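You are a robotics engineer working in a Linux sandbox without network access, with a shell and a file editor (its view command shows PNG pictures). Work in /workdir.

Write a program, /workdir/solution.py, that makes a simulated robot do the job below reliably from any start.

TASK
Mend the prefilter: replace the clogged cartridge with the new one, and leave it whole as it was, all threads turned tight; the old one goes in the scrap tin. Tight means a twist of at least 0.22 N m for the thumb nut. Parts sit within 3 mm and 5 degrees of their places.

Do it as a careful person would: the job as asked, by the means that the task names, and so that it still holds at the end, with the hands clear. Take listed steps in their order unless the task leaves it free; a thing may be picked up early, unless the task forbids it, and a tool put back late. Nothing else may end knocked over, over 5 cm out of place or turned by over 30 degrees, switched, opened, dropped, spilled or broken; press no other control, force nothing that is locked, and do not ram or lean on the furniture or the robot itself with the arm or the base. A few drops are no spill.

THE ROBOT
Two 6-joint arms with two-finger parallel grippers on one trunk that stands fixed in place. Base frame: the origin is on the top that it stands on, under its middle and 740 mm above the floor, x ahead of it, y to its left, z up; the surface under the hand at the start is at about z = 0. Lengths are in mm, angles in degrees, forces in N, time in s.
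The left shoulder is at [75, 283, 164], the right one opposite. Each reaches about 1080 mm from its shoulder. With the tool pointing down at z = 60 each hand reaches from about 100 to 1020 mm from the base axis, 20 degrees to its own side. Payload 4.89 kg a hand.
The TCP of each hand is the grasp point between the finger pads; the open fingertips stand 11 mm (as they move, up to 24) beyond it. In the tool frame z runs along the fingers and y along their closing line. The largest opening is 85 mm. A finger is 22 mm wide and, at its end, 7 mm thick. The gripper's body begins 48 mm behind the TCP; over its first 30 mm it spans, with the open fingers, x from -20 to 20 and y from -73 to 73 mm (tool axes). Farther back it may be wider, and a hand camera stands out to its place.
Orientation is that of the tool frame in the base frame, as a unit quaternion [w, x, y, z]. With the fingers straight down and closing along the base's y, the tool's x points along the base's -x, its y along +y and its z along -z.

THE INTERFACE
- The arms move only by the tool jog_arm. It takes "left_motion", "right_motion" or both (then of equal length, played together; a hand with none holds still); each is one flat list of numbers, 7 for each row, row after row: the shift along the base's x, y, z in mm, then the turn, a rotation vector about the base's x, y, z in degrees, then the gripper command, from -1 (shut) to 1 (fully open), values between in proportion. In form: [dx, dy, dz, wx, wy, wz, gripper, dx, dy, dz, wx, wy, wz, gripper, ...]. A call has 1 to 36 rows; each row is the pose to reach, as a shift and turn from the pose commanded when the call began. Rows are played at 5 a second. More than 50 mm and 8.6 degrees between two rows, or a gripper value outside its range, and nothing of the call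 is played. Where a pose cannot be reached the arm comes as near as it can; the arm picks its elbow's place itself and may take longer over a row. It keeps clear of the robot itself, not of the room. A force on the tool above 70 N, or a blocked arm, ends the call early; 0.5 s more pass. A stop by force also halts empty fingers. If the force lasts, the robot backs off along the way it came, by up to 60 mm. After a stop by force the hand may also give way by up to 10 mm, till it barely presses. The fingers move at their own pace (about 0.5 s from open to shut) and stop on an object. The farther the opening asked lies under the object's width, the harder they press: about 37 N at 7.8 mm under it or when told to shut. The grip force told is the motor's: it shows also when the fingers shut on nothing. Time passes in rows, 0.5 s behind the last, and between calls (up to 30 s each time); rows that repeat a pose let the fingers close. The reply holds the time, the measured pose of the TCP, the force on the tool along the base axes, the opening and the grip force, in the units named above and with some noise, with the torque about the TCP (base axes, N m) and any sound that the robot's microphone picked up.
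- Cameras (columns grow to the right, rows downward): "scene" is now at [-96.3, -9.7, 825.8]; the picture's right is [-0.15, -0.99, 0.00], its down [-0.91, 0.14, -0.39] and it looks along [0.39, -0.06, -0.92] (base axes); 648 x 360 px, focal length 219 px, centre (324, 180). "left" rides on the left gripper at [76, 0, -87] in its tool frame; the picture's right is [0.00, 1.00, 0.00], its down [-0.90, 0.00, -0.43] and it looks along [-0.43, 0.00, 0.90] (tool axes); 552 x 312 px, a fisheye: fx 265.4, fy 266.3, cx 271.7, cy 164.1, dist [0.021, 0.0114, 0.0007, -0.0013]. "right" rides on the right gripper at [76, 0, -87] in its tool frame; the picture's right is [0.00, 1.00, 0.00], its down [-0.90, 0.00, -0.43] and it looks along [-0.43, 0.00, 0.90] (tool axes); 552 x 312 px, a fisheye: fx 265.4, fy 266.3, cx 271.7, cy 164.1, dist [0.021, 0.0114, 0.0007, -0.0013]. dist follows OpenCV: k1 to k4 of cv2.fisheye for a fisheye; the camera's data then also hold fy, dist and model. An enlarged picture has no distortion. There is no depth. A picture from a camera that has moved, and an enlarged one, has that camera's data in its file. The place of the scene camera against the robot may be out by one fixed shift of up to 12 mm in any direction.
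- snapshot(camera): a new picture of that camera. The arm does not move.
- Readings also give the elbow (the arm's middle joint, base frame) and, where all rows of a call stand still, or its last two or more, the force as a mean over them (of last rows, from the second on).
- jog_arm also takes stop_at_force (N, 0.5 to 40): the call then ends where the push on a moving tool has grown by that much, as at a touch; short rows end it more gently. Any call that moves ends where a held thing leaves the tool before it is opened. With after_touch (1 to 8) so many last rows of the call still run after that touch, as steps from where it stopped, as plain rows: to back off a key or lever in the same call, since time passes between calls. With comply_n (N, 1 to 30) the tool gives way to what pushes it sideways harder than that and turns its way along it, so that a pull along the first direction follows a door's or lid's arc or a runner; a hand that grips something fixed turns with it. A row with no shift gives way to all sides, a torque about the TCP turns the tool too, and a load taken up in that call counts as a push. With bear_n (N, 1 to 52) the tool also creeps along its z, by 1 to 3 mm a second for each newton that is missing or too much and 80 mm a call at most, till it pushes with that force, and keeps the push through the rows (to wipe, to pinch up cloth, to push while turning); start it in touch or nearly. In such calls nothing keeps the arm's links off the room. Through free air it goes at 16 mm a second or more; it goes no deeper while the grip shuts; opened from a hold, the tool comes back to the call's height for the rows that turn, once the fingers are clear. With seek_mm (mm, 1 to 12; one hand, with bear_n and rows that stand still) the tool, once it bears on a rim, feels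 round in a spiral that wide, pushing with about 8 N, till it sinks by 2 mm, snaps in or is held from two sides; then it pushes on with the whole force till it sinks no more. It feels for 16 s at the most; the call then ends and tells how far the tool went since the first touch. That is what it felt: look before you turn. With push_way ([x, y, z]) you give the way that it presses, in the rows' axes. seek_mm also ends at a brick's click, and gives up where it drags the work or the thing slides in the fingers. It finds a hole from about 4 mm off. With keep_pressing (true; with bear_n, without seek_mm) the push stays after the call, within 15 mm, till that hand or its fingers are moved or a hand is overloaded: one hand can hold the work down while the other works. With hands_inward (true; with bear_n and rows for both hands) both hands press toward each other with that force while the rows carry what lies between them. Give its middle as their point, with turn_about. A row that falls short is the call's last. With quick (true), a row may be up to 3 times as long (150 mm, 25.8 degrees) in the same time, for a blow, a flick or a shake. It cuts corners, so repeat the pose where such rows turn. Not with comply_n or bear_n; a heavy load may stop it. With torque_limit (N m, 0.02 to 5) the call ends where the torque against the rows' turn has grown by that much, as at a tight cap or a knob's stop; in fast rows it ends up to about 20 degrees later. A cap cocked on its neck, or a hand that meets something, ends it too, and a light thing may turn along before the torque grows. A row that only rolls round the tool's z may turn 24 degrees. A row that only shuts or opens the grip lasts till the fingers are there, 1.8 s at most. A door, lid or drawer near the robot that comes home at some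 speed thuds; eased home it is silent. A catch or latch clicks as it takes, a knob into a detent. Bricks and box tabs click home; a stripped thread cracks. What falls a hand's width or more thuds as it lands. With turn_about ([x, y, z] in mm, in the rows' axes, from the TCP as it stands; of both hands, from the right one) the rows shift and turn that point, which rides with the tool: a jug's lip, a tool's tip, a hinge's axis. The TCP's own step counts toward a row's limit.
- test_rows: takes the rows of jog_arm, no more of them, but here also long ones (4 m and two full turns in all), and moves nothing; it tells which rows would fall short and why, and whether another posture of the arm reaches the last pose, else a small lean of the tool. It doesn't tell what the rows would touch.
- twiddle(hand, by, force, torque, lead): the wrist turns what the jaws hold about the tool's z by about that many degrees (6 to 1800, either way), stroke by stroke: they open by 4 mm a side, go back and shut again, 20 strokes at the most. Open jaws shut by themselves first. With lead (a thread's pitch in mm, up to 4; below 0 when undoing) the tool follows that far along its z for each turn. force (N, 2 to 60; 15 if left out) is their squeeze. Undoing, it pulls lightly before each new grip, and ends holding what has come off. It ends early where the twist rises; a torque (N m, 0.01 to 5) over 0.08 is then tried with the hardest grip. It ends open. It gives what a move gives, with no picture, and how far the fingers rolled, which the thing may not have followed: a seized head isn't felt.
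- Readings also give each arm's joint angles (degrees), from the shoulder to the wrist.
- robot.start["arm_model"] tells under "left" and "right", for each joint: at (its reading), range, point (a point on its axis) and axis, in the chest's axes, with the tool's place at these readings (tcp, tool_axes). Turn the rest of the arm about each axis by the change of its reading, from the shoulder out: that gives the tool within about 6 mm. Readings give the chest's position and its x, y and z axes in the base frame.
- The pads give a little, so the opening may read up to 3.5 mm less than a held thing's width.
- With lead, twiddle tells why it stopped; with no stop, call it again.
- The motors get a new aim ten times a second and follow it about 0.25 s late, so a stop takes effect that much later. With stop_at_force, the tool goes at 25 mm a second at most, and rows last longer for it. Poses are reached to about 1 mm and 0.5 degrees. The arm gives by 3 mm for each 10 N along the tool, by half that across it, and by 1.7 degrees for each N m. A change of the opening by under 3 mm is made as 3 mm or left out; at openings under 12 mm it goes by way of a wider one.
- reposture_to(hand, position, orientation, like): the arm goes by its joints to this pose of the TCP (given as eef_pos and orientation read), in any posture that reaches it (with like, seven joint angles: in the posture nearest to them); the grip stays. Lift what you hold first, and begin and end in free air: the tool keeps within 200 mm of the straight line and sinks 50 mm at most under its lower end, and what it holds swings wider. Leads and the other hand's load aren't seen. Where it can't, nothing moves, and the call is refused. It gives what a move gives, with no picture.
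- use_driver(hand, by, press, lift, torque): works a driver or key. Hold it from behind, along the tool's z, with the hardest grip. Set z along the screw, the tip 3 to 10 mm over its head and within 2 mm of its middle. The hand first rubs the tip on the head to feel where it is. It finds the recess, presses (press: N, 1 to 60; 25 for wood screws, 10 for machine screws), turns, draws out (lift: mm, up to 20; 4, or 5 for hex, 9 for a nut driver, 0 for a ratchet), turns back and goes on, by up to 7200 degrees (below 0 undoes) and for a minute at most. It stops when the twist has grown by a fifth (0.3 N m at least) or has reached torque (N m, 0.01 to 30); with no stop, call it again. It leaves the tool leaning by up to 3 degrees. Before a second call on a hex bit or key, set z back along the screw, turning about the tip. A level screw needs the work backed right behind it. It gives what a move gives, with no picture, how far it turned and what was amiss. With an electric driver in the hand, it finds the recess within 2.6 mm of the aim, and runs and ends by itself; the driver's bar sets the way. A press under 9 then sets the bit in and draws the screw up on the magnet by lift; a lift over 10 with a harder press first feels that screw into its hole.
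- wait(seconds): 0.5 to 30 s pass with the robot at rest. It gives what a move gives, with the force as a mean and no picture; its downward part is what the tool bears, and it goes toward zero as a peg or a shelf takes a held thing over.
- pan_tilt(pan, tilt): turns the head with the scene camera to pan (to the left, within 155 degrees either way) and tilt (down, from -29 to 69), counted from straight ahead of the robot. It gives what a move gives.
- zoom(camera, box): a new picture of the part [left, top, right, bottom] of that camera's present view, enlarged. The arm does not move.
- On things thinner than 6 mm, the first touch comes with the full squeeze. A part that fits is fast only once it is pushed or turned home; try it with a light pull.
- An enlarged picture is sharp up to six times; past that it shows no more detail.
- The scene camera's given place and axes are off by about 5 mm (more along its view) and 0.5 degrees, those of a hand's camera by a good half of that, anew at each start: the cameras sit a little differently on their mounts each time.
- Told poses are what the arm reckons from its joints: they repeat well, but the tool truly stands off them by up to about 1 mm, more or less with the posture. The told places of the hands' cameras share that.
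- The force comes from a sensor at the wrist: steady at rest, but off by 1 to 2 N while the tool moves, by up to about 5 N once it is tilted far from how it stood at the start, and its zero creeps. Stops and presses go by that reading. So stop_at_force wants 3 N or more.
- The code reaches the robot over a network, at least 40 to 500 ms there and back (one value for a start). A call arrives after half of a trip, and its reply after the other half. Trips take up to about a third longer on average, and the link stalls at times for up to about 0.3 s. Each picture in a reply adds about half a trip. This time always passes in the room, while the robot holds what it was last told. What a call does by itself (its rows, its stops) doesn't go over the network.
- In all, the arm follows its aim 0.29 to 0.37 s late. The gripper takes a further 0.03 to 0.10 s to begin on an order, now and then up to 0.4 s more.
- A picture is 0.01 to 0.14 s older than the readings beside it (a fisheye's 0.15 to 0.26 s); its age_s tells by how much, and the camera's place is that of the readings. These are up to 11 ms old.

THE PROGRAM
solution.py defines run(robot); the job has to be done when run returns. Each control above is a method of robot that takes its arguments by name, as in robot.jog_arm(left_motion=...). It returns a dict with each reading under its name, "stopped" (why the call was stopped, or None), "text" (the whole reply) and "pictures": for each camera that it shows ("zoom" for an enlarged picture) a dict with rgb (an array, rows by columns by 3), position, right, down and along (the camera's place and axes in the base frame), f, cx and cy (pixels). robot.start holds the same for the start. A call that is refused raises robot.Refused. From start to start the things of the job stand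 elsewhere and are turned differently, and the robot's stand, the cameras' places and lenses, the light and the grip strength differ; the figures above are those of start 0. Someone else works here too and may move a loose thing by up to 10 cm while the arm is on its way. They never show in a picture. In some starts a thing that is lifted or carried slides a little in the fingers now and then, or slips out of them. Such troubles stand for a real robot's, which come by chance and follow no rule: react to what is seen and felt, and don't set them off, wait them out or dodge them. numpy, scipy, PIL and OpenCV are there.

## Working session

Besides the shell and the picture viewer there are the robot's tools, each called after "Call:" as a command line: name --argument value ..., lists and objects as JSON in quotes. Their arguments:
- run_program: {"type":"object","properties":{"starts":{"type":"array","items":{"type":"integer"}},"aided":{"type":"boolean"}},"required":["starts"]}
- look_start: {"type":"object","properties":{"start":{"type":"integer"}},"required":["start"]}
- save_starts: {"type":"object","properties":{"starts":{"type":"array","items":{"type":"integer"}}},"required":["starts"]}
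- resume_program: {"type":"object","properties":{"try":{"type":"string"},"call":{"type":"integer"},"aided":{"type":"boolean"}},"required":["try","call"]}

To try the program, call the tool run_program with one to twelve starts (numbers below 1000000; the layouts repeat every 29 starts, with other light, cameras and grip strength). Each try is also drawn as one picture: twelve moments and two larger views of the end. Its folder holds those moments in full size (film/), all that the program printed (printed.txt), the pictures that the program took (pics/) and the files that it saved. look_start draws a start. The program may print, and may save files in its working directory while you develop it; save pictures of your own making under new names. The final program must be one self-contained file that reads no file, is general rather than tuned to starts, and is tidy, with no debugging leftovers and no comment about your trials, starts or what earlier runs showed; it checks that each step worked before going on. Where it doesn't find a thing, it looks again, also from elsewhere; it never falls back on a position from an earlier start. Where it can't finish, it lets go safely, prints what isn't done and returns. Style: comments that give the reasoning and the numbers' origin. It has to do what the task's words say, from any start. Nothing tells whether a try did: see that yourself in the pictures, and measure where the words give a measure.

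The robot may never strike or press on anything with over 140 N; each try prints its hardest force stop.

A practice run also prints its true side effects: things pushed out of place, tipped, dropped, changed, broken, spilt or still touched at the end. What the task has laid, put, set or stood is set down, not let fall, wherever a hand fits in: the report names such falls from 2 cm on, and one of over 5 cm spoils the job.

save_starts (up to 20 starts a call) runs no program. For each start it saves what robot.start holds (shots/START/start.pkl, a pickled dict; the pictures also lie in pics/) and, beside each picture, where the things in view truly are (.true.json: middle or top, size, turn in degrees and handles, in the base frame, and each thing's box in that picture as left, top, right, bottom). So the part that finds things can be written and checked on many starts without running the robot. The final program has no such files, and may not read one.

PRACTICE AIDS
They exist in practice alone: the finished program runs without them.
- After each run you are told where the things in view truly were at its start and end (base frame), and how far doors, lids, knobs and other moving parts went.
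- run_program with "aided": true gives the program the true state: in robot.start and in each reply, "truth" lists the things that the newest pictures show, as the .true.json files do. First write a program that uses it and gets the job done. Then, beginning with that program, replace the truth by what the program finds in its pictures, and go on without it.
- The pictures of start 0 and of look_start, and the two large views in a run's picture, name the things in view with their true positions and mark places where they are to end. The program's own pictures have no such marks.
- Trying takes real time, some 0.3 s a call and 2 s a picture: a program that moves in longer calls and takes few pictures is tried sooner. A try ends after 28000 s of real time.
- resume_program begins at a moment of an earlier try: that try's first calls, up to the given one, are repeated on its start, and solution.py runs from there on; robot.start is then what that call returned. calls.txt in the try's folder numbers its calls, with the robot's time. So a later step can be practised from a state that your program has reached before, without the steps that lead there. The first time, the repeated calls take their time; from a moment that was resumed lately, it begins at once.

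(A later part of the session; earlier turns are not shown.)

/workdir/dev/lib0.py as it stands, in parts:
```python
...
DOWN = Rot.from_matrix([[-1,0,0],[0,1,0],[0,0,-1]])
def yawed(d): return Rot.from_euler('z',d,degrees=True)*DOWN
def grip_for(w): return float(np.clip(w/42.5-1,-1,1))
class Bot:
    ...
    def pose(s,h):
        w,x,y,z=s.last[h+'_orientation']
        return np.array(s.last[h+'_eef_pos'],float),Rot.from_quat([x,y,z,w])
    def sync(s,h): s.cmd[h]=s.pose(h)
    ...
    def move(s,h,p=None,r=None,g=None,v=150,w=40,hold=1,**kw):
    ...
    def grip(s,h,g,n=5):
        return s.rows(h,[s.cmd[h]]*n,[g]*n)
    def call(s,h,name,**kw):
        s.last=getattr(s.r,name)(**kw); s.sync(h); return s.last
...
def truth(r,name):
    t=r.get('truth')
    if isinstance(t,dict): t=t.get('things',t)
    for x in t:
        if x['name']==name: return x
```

View /tmp/m.png

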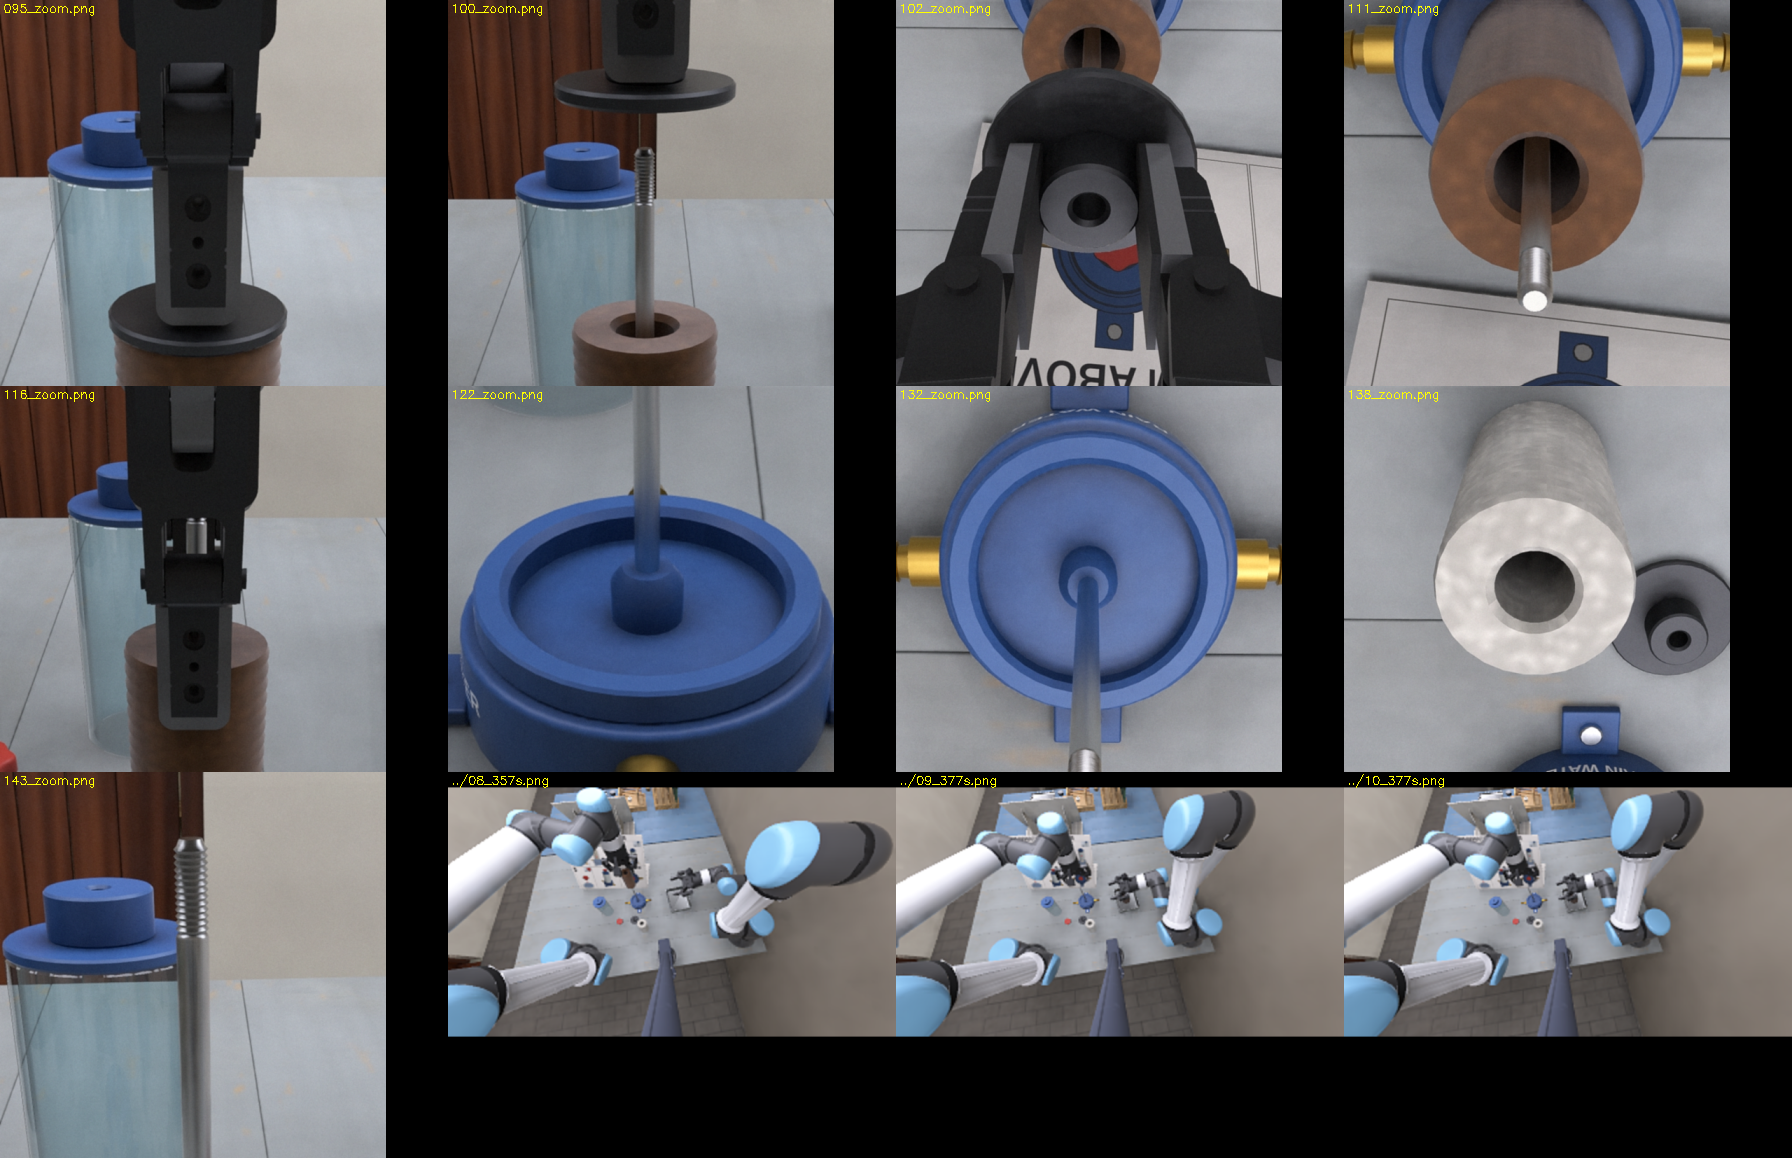

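```bash
cd /workdir
cat > dev/e5.py <<'E'
def T(b,*names):
    for n in names:
        t=truth(b.last,n)
        print('      truth',n,t and (t['centre'],t['yaw'],t['tilt'],t['foot_top_z']))
def S(b,tag):
    L=b.last;h='left'
    print(f"[{L['t']:.0f}] {tag} p={L[h+'_eef_pos']} F={L.get(h+'_mean force',L[h+'_force'])} T={L[h+'_ft_torque']} w={L[h+'_grip_width']} stop={(L['stopped'] or '')[:70]}", [l for l in L['text'].split('\n') if not l.startswith(('t:','left','right','chest','head pan','stop','hardest'))])
def run(robot):
    b=Bot(robot); b.cmd['left']=(b.cmd['left'][0],yawed(0))
    F=np.array([340.,120.,0])
    b.move('right',b.cmd['right'][0]+[0,0,80],v=50);
    b.move('left',F+[0,0,275])
    for off in ([4,0,0],[2,0,0],[0,0,0]):
        b.move('left',F+off+[0,0,155],v=60,hold=2); S(b,'above');
        b.move('left',F+off+[0,0,120],v=10,stop_at_force=5); S(b,f'cart {off}'); T(b,'new cartridge')
        z=b.cmd['left'][0][2]; b.move('left',b.cmd['left'][0]+[0,0,25],v=50)
    b.move('left',F+[0,0,120],v=10,stop_at_force=5); S(b,f'cart'); T(b,'new cartridge')
    b.grip('left',grip_for(70)); b.move('left',F+[0,0,230]); T(b,'new cartridge')
    D=np.array([231,150,0.])
    b.move('left',D+[0,0,230],g=grip_for(45)); b.move('left',D+[0,0,30.5],v=80,hold=2); b.grip('left',-1); S(b,'disc')
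    b.move('left',D+[0,0,215]); b.move('left',F+[0,0,215])
    for off in ([0,4,0],[0,3,0],[0,2,0],[0,1,0],[0,-2,0],[2,0,0],[-2,0,0],[0,0,0]):
        b.move('left',F+off+[0,0,208],v=60,hold=2)
        b.move('left',F+off+[0,0,190],v=10,stop_at_force=5); S(b,f'disc {off}'); T(b,'sealing disc')
        p=b.cmd['left'][0].copy(); p[2]=208; b.move('left',p,v=50)
    b.move('left',F+[0,0,140],v=20,stop_at_force=5); S(b,f'disc'); T(b,'sealing disc')
    b.grip('left',grip_for(45)); b.move('left',F+[0,0,230]); T(b,'sealing disc')
    H=np.array([309.5,300.7,0.])
    b.move('left',H+[0,0,230],g=grip_for(60)); b.move('left',H+[0,0,146.5],v=80,hold=2); b.grip('left',-1); S(b,'housing')
    b.move('left',H+[0,0,335]); b.move('left',F+[0,0,335]); b.move('left',F+[0,0,215],v=50)
    for off in ([0,4,0],[0,3,0],[0,2,0],[3,0,0],[0,0,0]):
        b.move('left',F+off+[0,0,212],v=60,hold=2)
        b.move('left',F+off+[0,0,165],v=15,stop_at_force=5); S(b,f'housing {off}'); T(b,'filter housing')
        if any(off): p=b.cmd['left'][0].copy(); p[2]=212; b.move('left',p,v=50)
    b.grip('left',grip_for(60)); b.move('left',F+[0,0,230]); T(b,'filter housing')
    N=np.array([230,230,0.])
    b.move('left',N+[0,0,230]); b.move('left',N+[0,0,29],v=80,hold=2); b.grip('left',-1); S(b,'nut')
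    b.move('left',N+[0,0,220]); b.move('left',F+[0,0,220]); T(b,'thumb nut')
E
cat dev/lib0.py dev/e5.py > solution.py
```

```text
(no output)
```

Call:
resume_program --try "007_start0" --call 123 --aided true

```text
start 0: the program ran to its end; ended at 541 s after 73 calls; force stops 1, the hardest at 124 N; side effects: rf knob is still touched; picture: runs/008_start0/film.png
truly, at the start (base frame, mm): new cartridge middle [171.0, 98.0, 48.0], turned 122.0 degrees; sealing disc middle [340.0, 120.0, 130.0], turned -90.0 degrees; filter housing middle [340.0, 120.0, 94.0], turned -90.0 degrees; thumb nut middle [340.0, 120.0, 173.0], turned -90.0 degrees; clogged cartridge middle [340.0, 120.0, 74.0], turned -90.0 degrees; scrap top [317.0, -116.0, 4.0], turned 4.0 degrees; leaflet middle [555.0, 251.0, 133.0], turned -98.0 degrees; scrap tin middle [317.0, -116.0, 18.0], turned 4.0 degrees
truly, at the end (base frame, mm): new cartridge middle [340.0, 120.0, 74.0], turned 128.0 degrees; sealing disc middle [340.0, 120.0, 130.0], turned -90.0 degrees; filter housing middle [340.0, 120.0, 94.0], turned -90.0 degrees; thumb nut middle [340.0, 120.0, 202.0], turned -89.0 degrees; clogged cartridge middle [318.0, -118.0, 52.0], turned -90.0 degrees; scrap top [317.0, -116.0, 4.0], turned 4.0 degrees; scrap tin middle [317.0, -116.0, 18.0], turned 4.0 degrees; leaflet middle [555.0, 251.0, 133.0], turned -98.0 degrees
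0, 0.0] w=22.0 stop=stopped in row 6 (left hand): the force on the tool changed by as much []
      truth sealing disc ([342.0, 119.0, 180.0], -90.0, 0, [171.0, 189.0])
[471] disc [-2, 0, 0] p=[339.1, 120.1, 199.6] F=[1.2, 0.4, 0.6] T=[-0.08, 0.0, -0.01] w=22.0 stop=stopped in row 7 (left hand): the force on the tool changed by as much []
      truth sealing disc ([339.0, 120.0, 178.0], -90.0, 0, [169.0, 187.0])
[476] disc [0, 0, 0] p=[338.9, 120.0, 190.8] F=[-0.1, 0.8, 0.8] T=[-0.13, -0.01, 0.0] w=22.0 stop= []
      truth sealing disc ([339.0, 120.0, 169.0], -90.0, 0, [160.0, 178.0])
[482] disc p=[339.7, 119.8, 151.3] F=[-0.4, 0.0, 1.6] T=[-0.05, -0.11, -0.01] w=22.0 stop=stopped in row 17 (left hand): the force on the tool changed by as muc []
      truth sealing disc ([340.0, 120.0, 130.0], -90.0, 0, [121.0, 139.0])
      truth sealing disc ([340.0, 120.0, 130.0], -90.0, 0, [121.0, 139.0])
[492] housing p=[308.8, 301.1, 146.9] F=[0.42, 0.38, 0.79] T=[-0.11, 0.13, -0.01] w=36.1 stop= []
[504] housing [0, 4, 0] p=[339.3, 123.6, 200.1] F=[0.0, -1.1, 0.6] T=[-0.13, 0.05, -0.01] w=36.1 stop=stopped in row 7 (left hand): the force on the tool changed by as much []
      truth filter housing ([340.0, 123.0, 121.0], -90.0, 0, [53.0, 189.0])
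[509] housing [0, 3, 0] p=[340.0, 123.2, 199.8] F=[-0.4, -0.6, 1.1] T=[-0.14, 0.04, -0.02] w=36.1 stop=stopped in row 7 (left hand): the force on the tool changed by as much []
      truth filter housing ([341.0, 123.0, 121.0], -90.0, 0, [53.0, 189.0])
[514] housing [0, 2, 0] p=[339.8, 122.1, 198.6] F=[-0.7, -1.0, 0.4] T=[-0.09, -0.03, -0.02] w=36.1 stop=stopped in row 7 (left hand): the force on the tool changed by as much []
      truth filter housing ([340.0, 122.0, 120.0], -90.0, 0, [52.0, 188.0])
[518] housing [3, 0, 0] p=[342.8, 119.8, 199.9] F=[-1.8, 0.9, 0.8] T=[-0.1, 0.05, 0.0] w=36.1 stop=stopped in row 6 (left hand): the force on the tool changed by as much []
      truth filter housing ([343.0, 120.0, 122.0], -90.0, 0, [53.0, 190.0])
[525] housing [0, 0, 0] p=[339.8, 119.9, 172.8] F=[-0.3, 0.5, 1.0] T=[-0.04, 0.05, 0.0] w=36.1 stop=stopped in row 15 (left hand): the force on the tool changed by as muc []
      truth filter housing ([340.0, 120.0, 94.0], -90.0, 0, [26.0, 162.0])
      truth filter housing ([340.0, 120.0, 94.0], -90.0, 0, [26.0, 162.0])
[537] nut p=[230.1, 230.1, 29.2] F=[0.44, 0.59, 1.29] T=[-0.05, 0.09, 0.0] w=37.6 stop= []
      truth thumb nut ([340.0, 120.0, 202.0], -89.0, 0, [191.0, 213.0])
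```

```bash
cd /workdir; head -32 runs/008_start0/printed.txt | cut -c1-170; tail -1 runs/008_start0/calls.txt
```

```text
[400] above p=[344.1, 119.8, 155.4] F=[0.48, 0.43, 0.0] T=[-0.08, 0.02, 0.01] w=47.5 stop= []
[404] cart [4, 0, 0] p=[344.0, 120.1, 128.9] F=[-0.6, 1.4, 1.5] T=[-0.09, 0.1, -0.01] w=47.5 stop=stopped in row 16 (left hand): the force on the tool changed by as muc [
      truth new cartridge ([343.0, 120.0, 75.0], 127.0, 3, [25.0, 124.0])
[406] above p=[342.5, 119.5, 155.1] F=[0.68, 0.43, -0.47] T=[-0.12, 0.14, -0.01] w=47.5 stop= []
[410] cart [2, 0, 0] p=[342.3, 120.0, 128.5] F=[-0.2, 0.3, 1.7] T=[-0.07, 0.0, 0.02] w=47.5 stop=stopped in row 16 (left hand): the force on the tool changed by as muc []
      truth new cartridge ([342.0, 120.0, 75.0], 127.0, 3, [26.0, 124.0])
[413] above p=[340.3, 120.2, 155.4] F=[0.4, 0.0, -0.44] T=[-0.01, 0.07, -0.04] w=47.5 stop= []
[418] cart [0, 0, 0] p=[339.8, 119.7, 128.0] F=[0.2, 0.5, 1.8] T=[-0.11, 0.03, 0.01] w=47.5 stop=stopped in row 17 (left hand): the force on the tool changed by as muc []
      truth new cartridge ([340.0, 120.0, 74.0], 128.0, 1, [26.0, 122.0])
[423] cart p=[340.2, 119.4, 128.1] F=[0.8, 1.0, 1.8] T=[-0.15, 0.13, 0.01] w=47.5 stop=stopped in row 15 (left hand): the force on the tool changed by as muc []
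      truth new cartridge ([341.0, 120.0, 74.0], 128.0, 1, [26.0, 122.0])
      truth new cartridge ([340.0, 120.0, 74.0], 128.0, 0, [26.0, 121.0])
[434] disc p=[230.7, 150.3, 30.6] F=[-0.02, 0.18, 1.61] T=[-0.05, 0.02, 0.01] w=22.0 stop= []
[442] disc [0, 4, 0] p=[340.1, 124.8, 202.5] F=[0.3, 0.2, 1.7] T=[-0.05, 0.03, 0.0] w=22.0 stop=stopped in row 6 (left hand): the force on the tool changed by as much []
      truth sealing disc ([340.0, 125.0, 181.0], -90.0, 0, [172.0, 190.0])
[446] disc [0, 3, 0] p=[339.9, 122.0, 200.9] F=[0.2, 0.1, 1.2] T=[-0.11, 0.0, 0.0] w=22.0 stop=stopped in row 6 (left hand): the force on the tool changed by as much []
      truth sealing disc ([340.0, 122.0, 179.0], -90.0, 0, [170.0, 188.0])
[451] disc [0, 2, 0] p=[339.8, 122.3, 200.9] F=[-0.2, -0.1, 1.3] T=[-0.09, -0.01, 0.0] w=22.0 stop=stopped in row 6 (left hand): the force on the tool changed by as much 
      truth sealing disc ([340.0, 122.0, 180.0], -90.0, 0, [170.0, 189.0])
[456] disc [0, 1, 0] p=[339.9, 121.1, 190.2] F=[-0.9, -2.8, 2.5] T=[-0.17, 0.04, 0.01] w=22.0 stop= []
      truth sealing disc ([340.0, 121.0, 169.0], -90.0, 0, [160.0, 178.0])
[461] disc [0, -2, 0] p=[340.1, 119.1, 199.7] F=[-0.7, 1.0, 0.7] T=[-0.01, -0.08, -0.01] w=22.0 stop=stopped in row 7 (left hand): the force on the tool changed by as muc
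      truth sealing disc ([340.0, 119.0, 178.0], -90.0, 0, [169.0, 187.0])
[466] disc [2, 0, 0] p=[341.9, 119.5, 201.1] F=[-0.4, 0.1, 1.1] T=[-0.03, 0.0, 0.0] w=22.0 stop=stopped in row 6 (left hand): the force on the tool changed by as much []
      truth sealing disc ([342.0, 119.0, 180.0], -90.0, 0, [171.0, 189.0])
[471] disc [-2, 0, 0] p=[339.1, 120.1, 199.6] F=[1.2, 0.4, 0.6] T=[-0.08, 0.0, -0.01] w=22.0 stop=stopped in row 7 (left hand): the force on the tool changed by as much [
      truth sealing disc ([339.0, 120.0, 178.0], -90.0, 0, [169.0, 187.0])
[476] disc [0, 0, 0] p=[338.9, 120.0, 190.8] F=[-0.1, 0.8, 0.8] T=[-0.13, -0.01, 0.0] w=22.0 stop= []
      truth sealing disc ([339.0, 120.0, 169.0], -90.0, 0, [160.0, 178.0])
[482] disc p=[339.7, 119.8, 151.3] F=[-0.4, 0.0, 1.6] T=[-0.05, -0.11, -0.01] w=22.0 stop=stopped in row 17 (left hand): the force on the tool changed by as muc []
      truth sealing disc ([340.0, 120.0, 130.0], -90.0, 0, [121.0, 139.0])
      truth sealing disc ([340.0, 120.0, 130.0], -90.0, 0, [121.0, 139.0])
196 541.4 s jog_arm
```

```bash
cd /workdir
cat > dev/e6.py <<'E'
def T(b,*names):
    for n in names:
        t=truth(b.last,n)
        print('      truth',n,t and (t['centre'],t['yaw'],t['tilt'],t['foot_top_z']))
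def S(b,tag):
    L=b.last;h='left';t=truth(b.last,'thumb nut')
    print(f"[{L['t']:.0f}] {tag} p={L[h+'_eef_pos']} yaw={(b.pose(h)[1]*DOWN.inv()).as_rotvec(degrees=True)} F={L.get(h+'_mean force',L[h+'_force'])} Tz={L[h+'_ft_torque'][2]} w={L[h+'_grip_width']} {(L['stopped'] or '')[:110]}", [l for l in L['text'].split('\n') if not l.startswith(('t:','left','right','chest','head pan','stop','hardest'))], t and (t['centre'],t['yaw'],t['tilt']))
def turn(b,y0,y1,dz=0,step=20,hold=1,**kw):
    n=int(np.ceil(abs(y1-y0)/step)); p=b.cmd['left'][0]
    P=[(p+[0,0,dz*k/n],yawed(y0+(y1-y0)*k/n)) for k in range(1,n+1)]
    p0,r0=b.cmd['left']; m=[]
    for k in list(range(1,n+1))+[n]*hold: m+=[0,0,dz*k/n,0,0,(y1-y0)*k/n,b.g['left']]
    b.last=b.r.jog_arm(left_motion=m,**kw)
    if b.last['stopped'] or 'bear_n' in kw: b.sync('left')
    else: b.cmd['left']=P[-1]
def run(robot):
    b=Bot(robot); b.cmd['left']=(b.cmd['left'][0],yawed(0))
    F=np.array([340.,120.,0])
    turn(b,0,120); b.move('left',F+[0,0,207],hold=2); S(b,'above')
    b.move('left',F+[0,0,190],v=10,stop_at_force=4); S(b,'touch')
    turn(b,120,0,bear_n=5,torque_limit=0.15); S(b,'turn')
    turn(b,0,-120,bear_n=5,torque_limit=0.15); S(b,'turn')
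    b.grip('left',-1,3); S(b,'rest')
    z=b.cmd['left'][0][2]
    b.move('left',b.cmd['left'][0]+[0,0,6],v=10,stop_at_force=5); S(b,'pull')
    z=b.pose('left')[0][2]
    for k in range(9):
        b.grip('left',grip_for(48),3); b.cmd['left']=(b.cmd['left'][0],yawed(-120)); 
        turn(b,-120,140,step=24); b.move('left',F+[0,0,194-0.72*k],hold=1); b.grip('left',-1,4); S(b,'regrip')
        turn(b,140,-120,dz=-0.72,step=10,torque_limit=0.12); S(b,f'stroke {k}')
        if b.last['stopped']: break
    b.grip('left',-1,3); S(b,'rest')
    for k in range(30):
        turn(b,0,-4,step=2,hold=2); b.sync('left') if 0 else None
        S(b,'creep')
        if abs(b.last['left_ft_torque'][2])>1.2: break
E
sed -i 's/else: b.cmd\[.left.\]=P\[-1\]/else: b.cmd["left"]=(P[-1][0],Rot.from_euler("z",y1-y0,degrees=True)*r0)/' dev/e6.py
cat dev/lib0.py dev/e6.py > solution.py
```

```text
(no output)
```

Call:
resume_program --try "008_start0" --call 196 --aided true

```text
start 0: the program ran to its end; ended at 723 s after 78 calls; force stops 0; side effects: rf knob is still touched; picture: runs/009_start0/film.png
truly, at the start (base frame, mm): new cartridge middle [171.0, 98.0, 48.0], turned 122.0 degrees; sealing disc middle [340.0, 120.0, 130.0], turned -90.0 degrees; filter housing middle [340.0, 120.0, 94.0], turned -90.0 degrees; thumb nut middle [340.0, 120.0, 173.0], turned -90.0 degrees; clogged cartridge middle [340.0, 120.0, 74.0], turned -90.0 degrees; scrap top [317.0, -116.0, 4.0], turned 4.0 degrees; leaflet middle [555.0, 251.0, 133.0], turned -98.0 degrees; scrap tin middle [317.0, -116.0, 18.0], turned 4.0 degrees
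truly, at the end (base frame, mm): new cartridge middle [340.0, 120.0, 74.0], turned 128.0 degrees; sealing disc middle [340.0, 120.0, 130.0], turned -90.0 degrees; filter housing middle [340.0, 120.0, 94.0], turned -90.0 degrees; thumb nut middle [340.0, 120.0, 173.0], turned -7.0 degrees; clogged cartridge middle [318.0, -118.0, 52.0], turned -90.0 degrees; scrap top [317.0, -116.0, 4.0], turned 4.0 degrees; scrap tin middle [317.0, -116.0, 18.0], turned 4.0 degrees; leaflet middle [555.0, 251.0, 133.0], turned -98.0 degrees
w=37.6  [] ([340.0, 120.0, 173.0], 2.0, 0)
[694] creep p=[340.8, 120.0, 188.7] yaw=[ 0.34 -0.11 -7.34] F=[-0.1, -0.28, 0.53] Tz=0.48 w=37.2  [] ([340.0, 120.0, 173.0], 2.0, 0)
[696] creep p=[340.4, 120.0, 188.7] yaw=[  0.23  -0.23 -11.36] F=[2.42, -0.51, 0.64] Tz=0.21 w=37.6  [] ([340.0, 120.0, 173.0], 2.0, 0)
[697] creep p=[340.4, 120.0, 188.7] yaw=[  0.23  -0.23 -15.17] F=[-0.12, -0.06, 0.66] Tz=0.38 w=37.6  [] ([340.0, 120.0, 173.0], -1.0, 0)
[700] creep p=[340.4, 119.9, 188.8] yaw=[  0.35  -0.23 -20.04] F=[-0.3, -0.21, 0.19] Tz=0.52 w=37.6  [] ([340.0, 120.0, 173.0], -1.0, 0)
[701] creep p=[340.5, 119.9, 188.9] yaw=[  0.35  -0.35 -23.32] F=[0.27, -0.29, 0.16] Tz=0.52 w=37.6  [] ([340.0, 120.0, 173.0], -2.0, 0)
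[703] creep p=[340.6, 119.9, 189.1] yaw=[  0.12  -0.12 -27.41] F=[-0.51, -0.53, 0.21] Tz=0.2 w=37.2  [] ([340.0, 120.0, 173.0], -2.0, 0)
[705] creep p=[340.7, 119.8, 189.4] yaw=[  0.23  -0.12 -31.32] F=[-0.38, -0.82, 0.1] Tz=0.8 w=37.6  [] ([340.0, 120.0, 173.0], -2.0, 0)
[706] creep p=[340.7, 119.8, 189.9] yaw=[  0.12  -0.35 -35.17] F=[-0.48, -3.47, 0.19] Tz=0.75 w=37.6  [] ([340.0, 120.0, 173.0], -3.0, 0)
[708] creep p=[340.7, 119.7, 189.9] yaw=[ -0.12  -0.23 -39.41] F=[0.4, -4.39, 0.79] Tz=0.39 w=37.6  [] ([340.0, 120.0, 173.0], -3.0, 0)
[709] creep p=[340.5, 119.9, 190.0] yaw=[ -0.12  -0.35 -43.69] F=[-0.96, -3.28, 0.16] Tz=0.11 w=37.6  [] ([340.0, 120.0, 173.0], -4.0, 0)
[711] creep p=[340.4, 120.0, 190.1] yaw=[ -0.12  -0.24 -47.39] F=[-1.57, -3.32, 0.29] Tz=0.4 w=37.6  [] ([340.0, 120.0, 173.0], -4.0, 0)
[713] creep p=[340.3, 120.0, 190.2] yaw=[ -0.12  -0.36 -51.18] F=[-1.7, -3.9, 0.23] Tz=0.57 w=37.6  [] ([340.0, 120.0, 173.0], -4.0, 0)
[714] creep p=[340.2, 120.0, 190.3] yaw=[  0.12  -0.24 -55.03] F=[-1.42, -3.47, 0.07] Tz=0.57 w=37.6  [] ([340.0, 120.0, 173.0], -5.0, 0)
[717] creep p=[340.1, 120.0, 189.9] yaw=[  0.12  -0.48 -59.9 ] F=[-0.54, 0.62, 0.88] Tz=0.0 w=37.6  [] ([340.0, 120.0, 173.0], -5.0, 0)
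[718] creep p=[340.1, 119.9, 189.7] yaw=[  0.12  -0.24 -63.34] F=[-0.28, 0.36, 0.28] Tz=0.44 w=37.6  [] ([340.0, 120.0, 173.0], -6.0, 0)
[720] creep p=[340.1, 120.0, 189.7] yaw=[  0.12  -0.36 -67.32] F=[-0.22, 0.59, 0.39] Tz=0.28 w=37.6  [] ([340.0, 120.0, 173.0], -6.0, 0)
[722] creep p=[340.1, 120.1, 189.8] yaw=[  0.12  -0.37 -71.2 ] F=[0.1, 0.4, 0.63] Tz=0.4 w=37.6  [] ([340.0, 120.0, 173.0], -6.0, 0)
[723] creep p=[340.0, 120.3, 189.8] yaw=[  0.    -0.37 -75.3 ] F=[-0.36, 0.04, 1.03] Tz=0.34 w=37.6  [] ([340.0, 120.0, 173.0], -7.0, 0)
```

```bash
cd /workdir; head -34 runs/009_start0/printed.txt | cut -c1-300; tail -1 runs/009_start0/calls.txt
```

```text
[545] above p=[339.7, 120.4, 207.0] yaw=[  0.28  -0.14 120.  ] F=[-0.03, 0.38, 0.5] Tz=0.01 w=37.6  [] ([340.0, 120.0, 189.0], 31.0, 0)
[547] touch p=[339.9, 120.4, 197.2] yaw=[  0.28  -0.14 120.1 ] F=[0.0, 0.1, 1.3] Tz=0.01 w=37.6 stopped in row 7 (left hand): the force on the tool changed by as much as was asked; the commanded pose now li [] ([340.0, 120.0, 179.0], 31.0, 0)
[550] turn p=[340.6, 120.0, 196.8] yaw=[ 0.   -0.34  0.  ] F=[3.9, -0.3, 4.2] Tz=0.04 w=37.6  [] ([340.0, 120.0, 179.0], -89.0, 0)
[552] turn p=[340.0, 119.5, 196.3] yaw=[  -0.42   -0.14 -119.74] F=[-0.9, -2.7, 3.7] Tz=0.05 w=37.6  [] ([340.0, 120.0, 178.0], 151.0, 0)
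[553] rest p=[340.0, 119.5, 196.3] yaw=[  -0.42   -0.14 -119.74] F=[-0.75, -2.7, 3.79] Tz=0.04 w=37.6  [] ([340.0, 120.0, 178.0], 151.0, 0)
[555] pull p=[340.0, 119.5, 196.3] yaw=[  -0.42   -0.14 -119.74] F=[0.5, 0.0, 1.1] Tz=0.0 w=37.6 stopped in row 3 (left hand): the force on the tool changed by as much as was asked; the commanded pose now li [] ([340.0, 120.0, 178.0], 151.0, 0)
[562] regrip p=[339.8, 120.3, 194.2] yaw=[  0.15  -0.   140.27] F=[-0.31, 0.22, 1.14] Tz=-0.02 w=37.6  [] ([340.0, 120.0, 178.0], 151.0, 0)
[570] stroke 0 p=[339.7, 119.8, 193.6] yaw=[  -0.42   -0.14 -119.9 ] F=[3.5, -6.0, 0.7] Tz=0.02 w=37.6  [] ([340.0, 120.0, 178.0], -109.0, 0)
[578] regrip p=[339.9, 120.3, 193.3] yaw=[  0.15   0.15 140.23] F=[-0.06, -0.3, 0.67] Tz=-0.01 w=37.6  [] ([340.0, 120.0, 178.0], -109.0, 0)
[587] stroke 1 p=[339.5, 119.7, 192.6] yaw=[   0.     -0.42 -120.  ] F=[-0.9, -2.5, 0.5] Tz=0.01 w=37.6  [] ([340.0, 120.0, 177.0], -9.0, 0)
[594] regrip p=[339.9, 120.1, 193.3] yaw=[  0.15   0.15 140.12] F=[-0.78, -0.18, 0.91] Tz=-0.02 w=37.6  [] ([340.0, 120.0, 177.0], -9.0, 0)
[603] stroke 2 p=[340.2, 119.7, 192.4] yaw=[  -0.69    0.14 -119.9 ] F=[-0.7, -3.3, 1.4] Tz=0.01 w=37.6  [] ([340.0, 120.0, 176.0], 91.0, 0)
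[611] regrip p=[339.8, 120.4, 192.4] yaw=[  0.45  -0.   140.27] F=[-0.44, -0.22, 0.79] Tz=0.02 w=37.6  [] ([340.0, 120.0, 176.0], 92.0, 0)
[617] stroke 3 p=[339.8, 119.8, 191.6] yaw=[  -0.14   -0.55 -120.25] F=[-0.9, -2.9, 0.5] Tz=0.03 w=37.6  [] ([340.0, 120.0, 175.0], -169.0, 0)
[625] regrip p=[339.9, 120.1, 191.4] yaw=[  0.15  -0.   140.27] F=[-0.18, -2.66, 0.61] Tz=0.01 w=37.6  [] ([340.0, 120.0, 175.0], -169.0, 0)
[632] stroke 4 p=[339.8, 119.8, 190.8] yaw=[  -0.28   -0.14 -119.84] F=[0.0, -2.9, 1.0] Tz=0.04 w=37.6  [] ([340.0, 120.0, 175.0], -69.0, 0)
[640] regrip p=[339.9, 120.3, 190.9] yaw=[  0.15   0.15 140.12] F=[-0.39, -2.25, 0.85] Tz=0.0 w=37.6  [] ([340.0, 120.0, 175.0], -69.0, 0)
[646] stroke 5 p=[340.0, 119.7, 190.2] yaw=[   0.     -0.14 -119.9 ] F=[-0.5, -2.9, 0.0] Tz=0.03 w=37.6  [] ([340.0, 120.0, 174.0], 31.0, 0)
[654] regrip p=[339.6, 120.2, 190.0] yaw=[  0.3    0.15 140.27] F=[-0.41, -0.14, 1.14] Tz=-0.01 w=37.6  [] ([340.0, 120.0, 174.0], 31.0, 0)
[661] stroke 6 p=[339.8, 119.7, 189.4] yaw=[  -0.14   -0.55 -119.84] F=[-0.1, -3.1, 0.6] Tz=0.02 w=37.6  [] ([340.0, 120.0, 173.0], 131.0, 0)
[669] regrip p=[340.1, 120.3, 189.5] yaw=[  0.15   0.15 140.23] F=[-0.72, -0.9, 1.06] Tz=-0.01 w=37.2  [] ([340.0, 120.0, 173.0], 131.0, 0)
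[672] stroke 7 p=[340.4, 120.2, 189.2] yaw=[ 0.23  0.   43.43] F=[3.0, -0.9, 0.6] Tz=-0.13 w=37.2 stopped in row 12 (left hand): the torque grew by the amount asked; the commanded pose is now the measured one [] ([340.0, 120.0, 173.0], 35.0, 0)
[673] rest p=[340.4, 120.2, 189.1] yaw=[ 0.23  0.   43.79] F=[0.17, 0.18, 2.03] Tz=0.07 w=37.2  [] ([340.0, 120.0, 173.0], 35.0, 0)
[675] creep p=[340.4, 120.2, 189.1] yaw=[ 0.23  0.   40.24] F=[-0.17, 0.02, 1.75] Tz=0.04 w=37.2  [] ([340.0, 120.0, 173.0], 31.0, 0)
[676] creep p=[340.4, 120.2, 189.1] yaw=[ 0.23  0.   36.22] F=[-0.04, 0.5, 1.51] Tz=0.03 w=37.2  [] ([340.0, 120.0, 173.0], 28.0, 0)
[678] creep p=[340.4, 120.2, 189.1] yaw=[ 0.35  0.   32.27] F=[-0.46, 0.18, 1.71] Tz=0.23 w=37.2  [] ([340.0, 120.0, 173.0], 24.0, 0)
[680] creep p=[340.3, 120.1, 189.0] yaw=[ 0.35  0.   28.24] F=[-0.51, -0.19, 2.1] Tz=0.17 w=37.2  [] ([340.0, 120.0, 173.0], 21.0, 0)
[681] creep p=[340.3, 120.1, 188.9] yaw=[ 0.46  0.   24.6 ] F=[-0.44, 0.39, 1.35] Tz=0.16 w=37.6  [] ([340.0, 120.0, 173.0], 17.0, 0)
[683] creep p=[340.3, 120.1, 188.9] yaw=[ 0.46  0.   20.28] F=[-0.68, -0.15, 1.06] Tz=0.17 w=37.6  [] ([340.0, 120.0, 173.0], 14.0, 0)
[684] creep p=[340.3, 120.1, 188.9] yaw=[ 0.46  0.   16.55] F=[-0.49, -0.09, 1.69] Tz=0.58 w=37.6  [] ([340.0, 120.0, 173.0], 11.0, 0)
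[686] creep p=[340.4, 120.2, 188.8] yaw=[ 0.11  0.11 12.63] F=[-0.26, -0.11, 0.61] Tz=0.21 w=37.6  [] ([340.0, 120.0, 173.0], 7.0, 0)
[688] creep p=[340.5, 120.2, 188.8] yaw=[0.11 0.11 8.6 ] F=[-0.14, 0.22, 0.57] Tz=0.17 w=37.6  [] ([340.0, 120.0, 173.0], 4.0, 0)
[689] creep p=[340.6, 120.1, 188.6] yaw=[0.11 0.11 4.7 ] F=[0.18, -0.35, 0.63] Tz=0.4 w=37.6  [] ([340.0, 120.0, 173.0], 3.0, 0)
[691] creep p=[340.7, 120.1, 188.6] yaw=[0.23 0.11 0.57] F=[0.37, -0.06, 0.54] Tz=0.38 w=37.6  [] ([340.0, 120.0, 173.0], 3.0, 0)
274 723.1 s jog_arm
```

```bash
cd /workdir
grep -E " 66[0-9]\.[0-9] s| 67[0-3]\.[0-9] s" runs/009_start0/calls.txt
python3 - <<'E'
s=open('dev/e6.py').read()
head=s[:s.index('def run')]
open('dev/h6.py','w').write(head)
open('dev/e7.py','w').write('''
def run(robot):
    b=Bot(robot)
    turn(b,0,-80,dz=-0.2,step=10)
    for k in range(18):
        turn(b,0,-4,step=2,hold=1)
        tz=[];
        for i in range(12):
            b.last=robot.snapshot(camera='left') if 0 else robot.wait(seconds=0.5); tz.append(b.last['left_ft_torque'][2])
        t=truth(b.last,'thumb nut')
        print((b.pose('left')[1]*DOWN.inv()).as_rotvec(degrees=True)[2].round(1),t['yaw'],'mean %.3f sd %.3f'%(np.mean(tz),np.std(tz)),tz)
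''')
open('dev/e8.py','w').write('''
def run(robot):
    b=Bot(robot)
    b.grip('left',grip_for(48),3); turn(b,0,-140)
    for tq in (0.25,0.35,0.45):
        b.call('left','twiddle',hand='left',by=360,force=20,lead=1.0,torque=tq); S(b,'tw'); print(b.last['stopped'])
''')
E
cat dev/lib0.py dev/h6.py dev/e7.py > solution.py
```

```text
238 660.9 s jog_arm
239 662.5 s jog_arm
240 665.7 s jog_arm
241 667.0 s jog_arm
242 668.8 s jog_arm
243 671.7 s jog_arm
244 673.1 s jog_arm
```

Call:
resume_program --try "009_start0" --call 242 --aided true

```text
start 0: the program ran to its end; ended at 961 s after 235 calls; force stops 0; side effects: rf knob is still touched; picture: runs/010_start0/film.png
truly, at the start (base frame, mm): new cartridge middle [171.0, 98.0, 48.0], turned 122.0 degrees; sealing disc middle [340.0, 120.0, 130.0], turned -90.0 degrees; filter housing middle [340.0, 120.0, 94.0], turned -90.0 degrees; thumb nut middle [340.0, 120.0, 173.0], turned -90.0 degrees; clogged cartridge middle [340.0, 120.0, 74.0], turned -90.0 degrees; scrap top [317.0, -116.0, 4.0], turned 4.0 degrees; leaflet middle [555.0, 251.0, 133.0], turned -98.0 degrees; scrap tin middle [317.0, -116.0, 18.0], turned 4.0 degrees
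truly, at the end (base frame, mm): new cartridge middle [340.0, 120.0, 74.0], turned 128.0 degrees; sealing disc middle [340.0, 120.0, 130.0], turned -90.0 degrees; filter housing middle [340.0, 120.0, 94.0], turned -90.0 degrees; thumb nut middle [340.0, 120.0, 173.0], turned 1.0 degrees; clogged cartridge middle [318.0, -118.0, 52.0], turned -90.0 degrees; scrap top [317.0, -116.0, 4.0], turned 4.0 degrees; scrap tin middle [317.0, -116.0, 18.0], turned 4.0 degrees; leaflet middle [555.0, 251.0, 133.0], turned -98.0 degrees
56.5 48.0 mean 0.014 sd 0.005 [0.01, 0.02, 0.02, 0.02, 0.01, 0.02, 0.01, 0.02, 0.01, 0.01, 0.01, 0.01]
52.5 44.0 mean 0.007 sd 0.006 [0.01, 0.01, 0.01, 0.02, 0.01, 0.0, 0.0, 0.01, 0.0, 0.0, 0.01, 0.0]
48.2 39.0 mean 0.003 sd 0.046 [0.04, 0.02, 0.05, 0.03, -0.04, -0.03, -0.07, 0.01, -0.04, -0.05, 0.02, 0.09]
44.3 36.0 mean -0.035 sd 0.052 [0.05, -0.02, -0.06, -0.09, -0.05, -0.09, -0.03, -0.07, -0.07, 0.06, 0.03, -0.08]
40.5 32.0 mean 0.021 sd 0.101 [-0.11, -0.05, 0.06, -0.02, -0.05, 0.11, 0.16, -0.08, 0.16, 0.01, -0.1, 0.16]
36.5 28.0 mean 0.041 sd 0.101 [-0.01, -0.01, 0.19, 0.05, -0.14, -0.11, 0.03, 0.17, 0.18, 0.08, 0.06, 0.0]
32.4 25.0 mean 0.075 sd 0.181 [0.03, 0.32, 0.28, -0.11, -0.16, 0.14, -0.08, -0.12, 0.25, -0.03, 0.01, 0.37]
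28.4 21.0 mean 0.052 sd 0.180 [0.15, 0.1, -0.15, -0.14, -0.13, 0.13, 0.1, 0.19, 0.3, 0.37, -0.14, -0.15]
24.6 18.0 mean 0.096 sd 0.213 [-0.06, 0.19, 0.33, 0.21, -0.11, -0.12, -0.18, 0.33, 0.41, -0.1, -0.08, 0.33]
20.4 15.0 mean 0.126 sd 0.197 [0.3, -0.1, 0.51, -0.02, -0.11, 0.19, 0.09, -0.15, 0.04, 0.19, 0.38, 0.19]
16.8 11.0 mean 0.266 sd 0.213 [0.46, 0.41, 0.46, 0.17, 0.46, -0.04, 0.42, 0.37, -0.04, 0.19, 0.44, -0.11]
12.7 8.0 mean 0.141 sd 0.275 [0.56, 0.29, 0.46, -0.06, 0.46, -0.27, -0.02, 0.33, 0.02, 0.27, -0.22, -0.13]
8.5 5.0 mean 0.244 sd 0.180 [0.04, 0.17, 0.31, -0.1, 0.35, 0.35, 0.46, 0.38, 0.35, 0.41, -0.06, 0.27]
4.7 4.0 mean 0.178 sd 0.238 [0.38, 0.57, 0.37, 0.24, -0.1, 0.4, -0.01, 0.3, 0.03, -0.28, 0.24, 0.0]
0.2 4.0 mean -0.083 sd 0.208 [-0.03, -0.25, 0.22, 0.12, 0.09, -0.12, 0.29, -0.26, -0.2, -0.36, -0.18, -0.32]
-3.6 4.0 mean -0.048 sd 0.239 [0.29, -0.12, 0.18, 0.23, -0.23, 0.0, -0.1, -0.13, -0.27, 0.31, -0.45, -0.28]
-7.3 3.0 mean 0.398 sd 0.212 [0.59, 0.46, 0.49, 0.55, 0.26, 0.47, 0.62, 0.29, 0.21, -0.17, 0.49, 0.52]
-11.4 1.0 mean 0.210 sd 0.272 [0.65, 0.61, 0.02, 0.34, 0.35, 0.21, -0.15, -0.12, 0.51, 0.12, 0.11, -0.13]
```

```bash
cd /workdir; cat dev/lib0.py dev/h6.py dev/e8.py > solution.py
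```

```text
(no output)
```

Call:
resume_program --try "009_start0" --call 242 --aided true

```text
start 0: the program ran to its end; ended at 738 s after 5 calls; force stops 0; side effects: none; picture: runs/011_start0/film.png
truly, at the start (base frame, mm): new cartridge middle [171.0, 98.0, 48.0], turned 122.0 degrees; sealing disc middle [340.0, 120.0, 130.0], turned -90.0 degrees; filter housing middle [340.0, 120.0, 94.0], turned -90.0 degrees; thumb nut middle [340.0, 120.0, 173.0], turned -90.0 degrees; clogged cartridge middle [340.0, 120.0, 74.0], turned -90.0 degrees; scrap top [317.0, -116.0, 4.0], turned 4.0 degrees; leaflet middle [555.0, 251.0, 133.0], turned -98.0 degrees; scrap tin middle [317.0, -116.0, 18.0], turned 4.0 degrees
truly, at the end (base frame, mm): new cartridge middle [340.0, 120.0, 74.0], turned 128.0 degrees; sealing disc middle [340.0, 120.0, 130.0], turned -90.0 degrees; filter housing middle [340.0, 120.0, 94.0], turned -90.0 degrees; thumb nut middle [340.0, 120.0, 173.0], turned -6.0 degrees; clogged cartridge middle [318.0, -118.0, 52.0], turned -90.0 degrees; scrap top [317.0, -116.0, 4.0], turned 4.0 degrees; scrap tin middle [317.0, -116.0, 18.0], turned 4.0 degrees; leaflet middle [555.0, 251.0, 133.0], turned -98.0 degrees
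[689] tw p=[340.2, 119.8, 189.1] yaw=[ -0.12  -0.24 -46.05] F=[0.18, 0.92, -0.34] Tz=-0.01 w=55.1 the twist at the wrist rose to the torque asked for ['fingers rolled: 105.0', 'strokes: 3'] ([340.0, 120.0, 173.0], 26.0, 0)
the twist at the wrist rose to the torque asked for
[701] tw p=[340.1, 119.9, 188.7] yaw=[ -0.24  -0.12 -48.67] F=[0.17, 0.45, -0.13] Tz=0.0 w=55.1 the twist at the wrist rose to the torque asked for ['fingers rolled: 0.0', 'strokes: 2'] ([340.0, 120.0, 173.0], 22.0, 0)
the twist at the wrist rose to the torque asked for
[738] tw p=[340.8, 119.5, 189.0] yaw=[ -0.59  -0.24 -48.67] F=[0.16, 0.23, 0.25] Tz=-0.01 w=54.7  ['fingers rolled: 360.0', 'strokes: 4'] ([340.0, 120.0, 173.0], -6.0, 0)
None
```

```bash
cd /workdir
cat > dev/e9.py <<'E'
def run(robot):
    b=Bot(robot)
    turn(b,0,-70,dz=-0.2,step=10)
    for step in (2,5):
      for lim in (0.08,0.15,0.22,0.28,0.34,0.40,0.5):
        y0=(b.pose('left')[1]*DOWN.inv()).as_rotvec(degrees=True)[2]; n0=truth(b.last,'thumb nut')['yaw']
        turn(b,0,-70 if step==2 else -90,step=step,hold=0,torque_limit=lim)
        y1=(b.pose('left')[1]*DOWN.inv()).as_rotvec(degrees=True)[2]; n1=truth(b.last,'thumb nut')['yaw']
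        print(step,lim,'hand %.1f -> %.1f nut %.0f -> %.0f'%(y0,y1,n0,n1),b.last['left_ft_torque'],(b.last['stopped'] or '')[:60])
        turn(b,0,y0-y1,step=8)
        n=truth(b.last,'thumb nut')['yaw']
        turn(b,0,58-n,step=8)
E
cat dev/lib0.py dev/h6.py dev/e9.py > solution.py
```

```text
(no output)
```

Call:
resume_program --try "009_start0" --call 242 --aided true

```text
start 0: the program crashed; ended at 684 s after 6 calls; force stops 0; side effects: rf knob is still touched; picture: runs/012_start0/film.png
truly, at the start (base frame, mm): new cartridge middle [171.0, 98.0, 48.0], turned 122.0 degrees; sealing disc middle [340.0, 120.0, 130.0], turned -90.0 degrees; filter housing middle [340.0, 120.0, 94.0], turned -90.0 degrees; thumb nut middle [340.0, 120.0, 173.0], turned -90.0 degrees; clogged cartridge middle [340.0, 120.0, 74.0], turned -90.0 degrees; scrap top [317.0, -116.0, 4.0], turned 4.0 degrees; leaflet middle [555.0, 251.0, 133.0], turned -98.0 degrees; scrap tin middle [317.0, -116.0, 18.0], turned 4.0 degrees
truly, at the end (base frame, mm): new cartridge middle [340.0, 120.0, 74.0], turned 128.0 degrees; sealing disc middle [340.0, 120.0, 130.0], turned -90.0 degrees; filter housing middle [340.0, 120.0, 94.0], turned -90.0 degrees; thumb nut middle [340.0, 120.0, 173.0], turned 58.0 degrees; clogged cartridge middle [318.0, -118.0, 52.0], turned -90.0 degrees; scrap top [317.0, -116.0, 4.0], turned 4.0 degrees; scrap tin middle [317.0, -116.0, 18.0], turned 4.0 degrees; leaflet middle [555.0, 251.0, 133.0], turned -98.0 degrees
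2 0.08 hand 70.2 -> 47.8 nut 61 -> 39 [-0.09, 0.22, -0.05] stopped in row 13 (left hand): the torque grew by the amount
2 0.15 hand 66.6 -> 42.9 nut 58 -> 34 [-0.3, -0.25, -0.13] stopped in row 13 (left hand): the torque grew by the amount
Traceback (most recent call last):
  File "solution.py", line 95, in run
    turn(b,0,58-n,step=8)
    ~~~~^^^^^^^^^^^^^^^^^
  File "solution.py", line 80, in turn
    for k in list(range(1,n+1))+[n]*hold: m+=[0,0,dz*k/n,0,0,(y1-y0)*k/n,b.g['left']]
                                                  ~~~~^~
ZeroDivisionError: division by zero
```

```bash
cd /workdir; cat > dev/e10.py <<'E'
def run(robot):
    b=Bot(robot); F=np.array([340.,120.,0])
    b.grip('left',grip_for(50))
    b.move('left',F+[0,0,189],yawed(0),v=50,hold=3); b.grip('left',-1)
    for k in range(11):
        tz=[];
        for i in range(10):
            b.last=robot.wait(seconds=0.5); tz.append(b.last['left_ft_torque'][2])
        t=truth(b.last,'thumb nut')
        print((b.pose('left')[1]*DOWN.inv()).as_rotvec(degrees=True)[2].round(1),t['yaw'],'mean %.3f sd %.3f'%(np.mean(tz),np.std(tz)),tz)
        turn(b,0,5,step=2.5,hold=1)
E
cat dev/lib0.py dev/h6.py dev/e10.py > solution.py
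```

```text
(no output)
```

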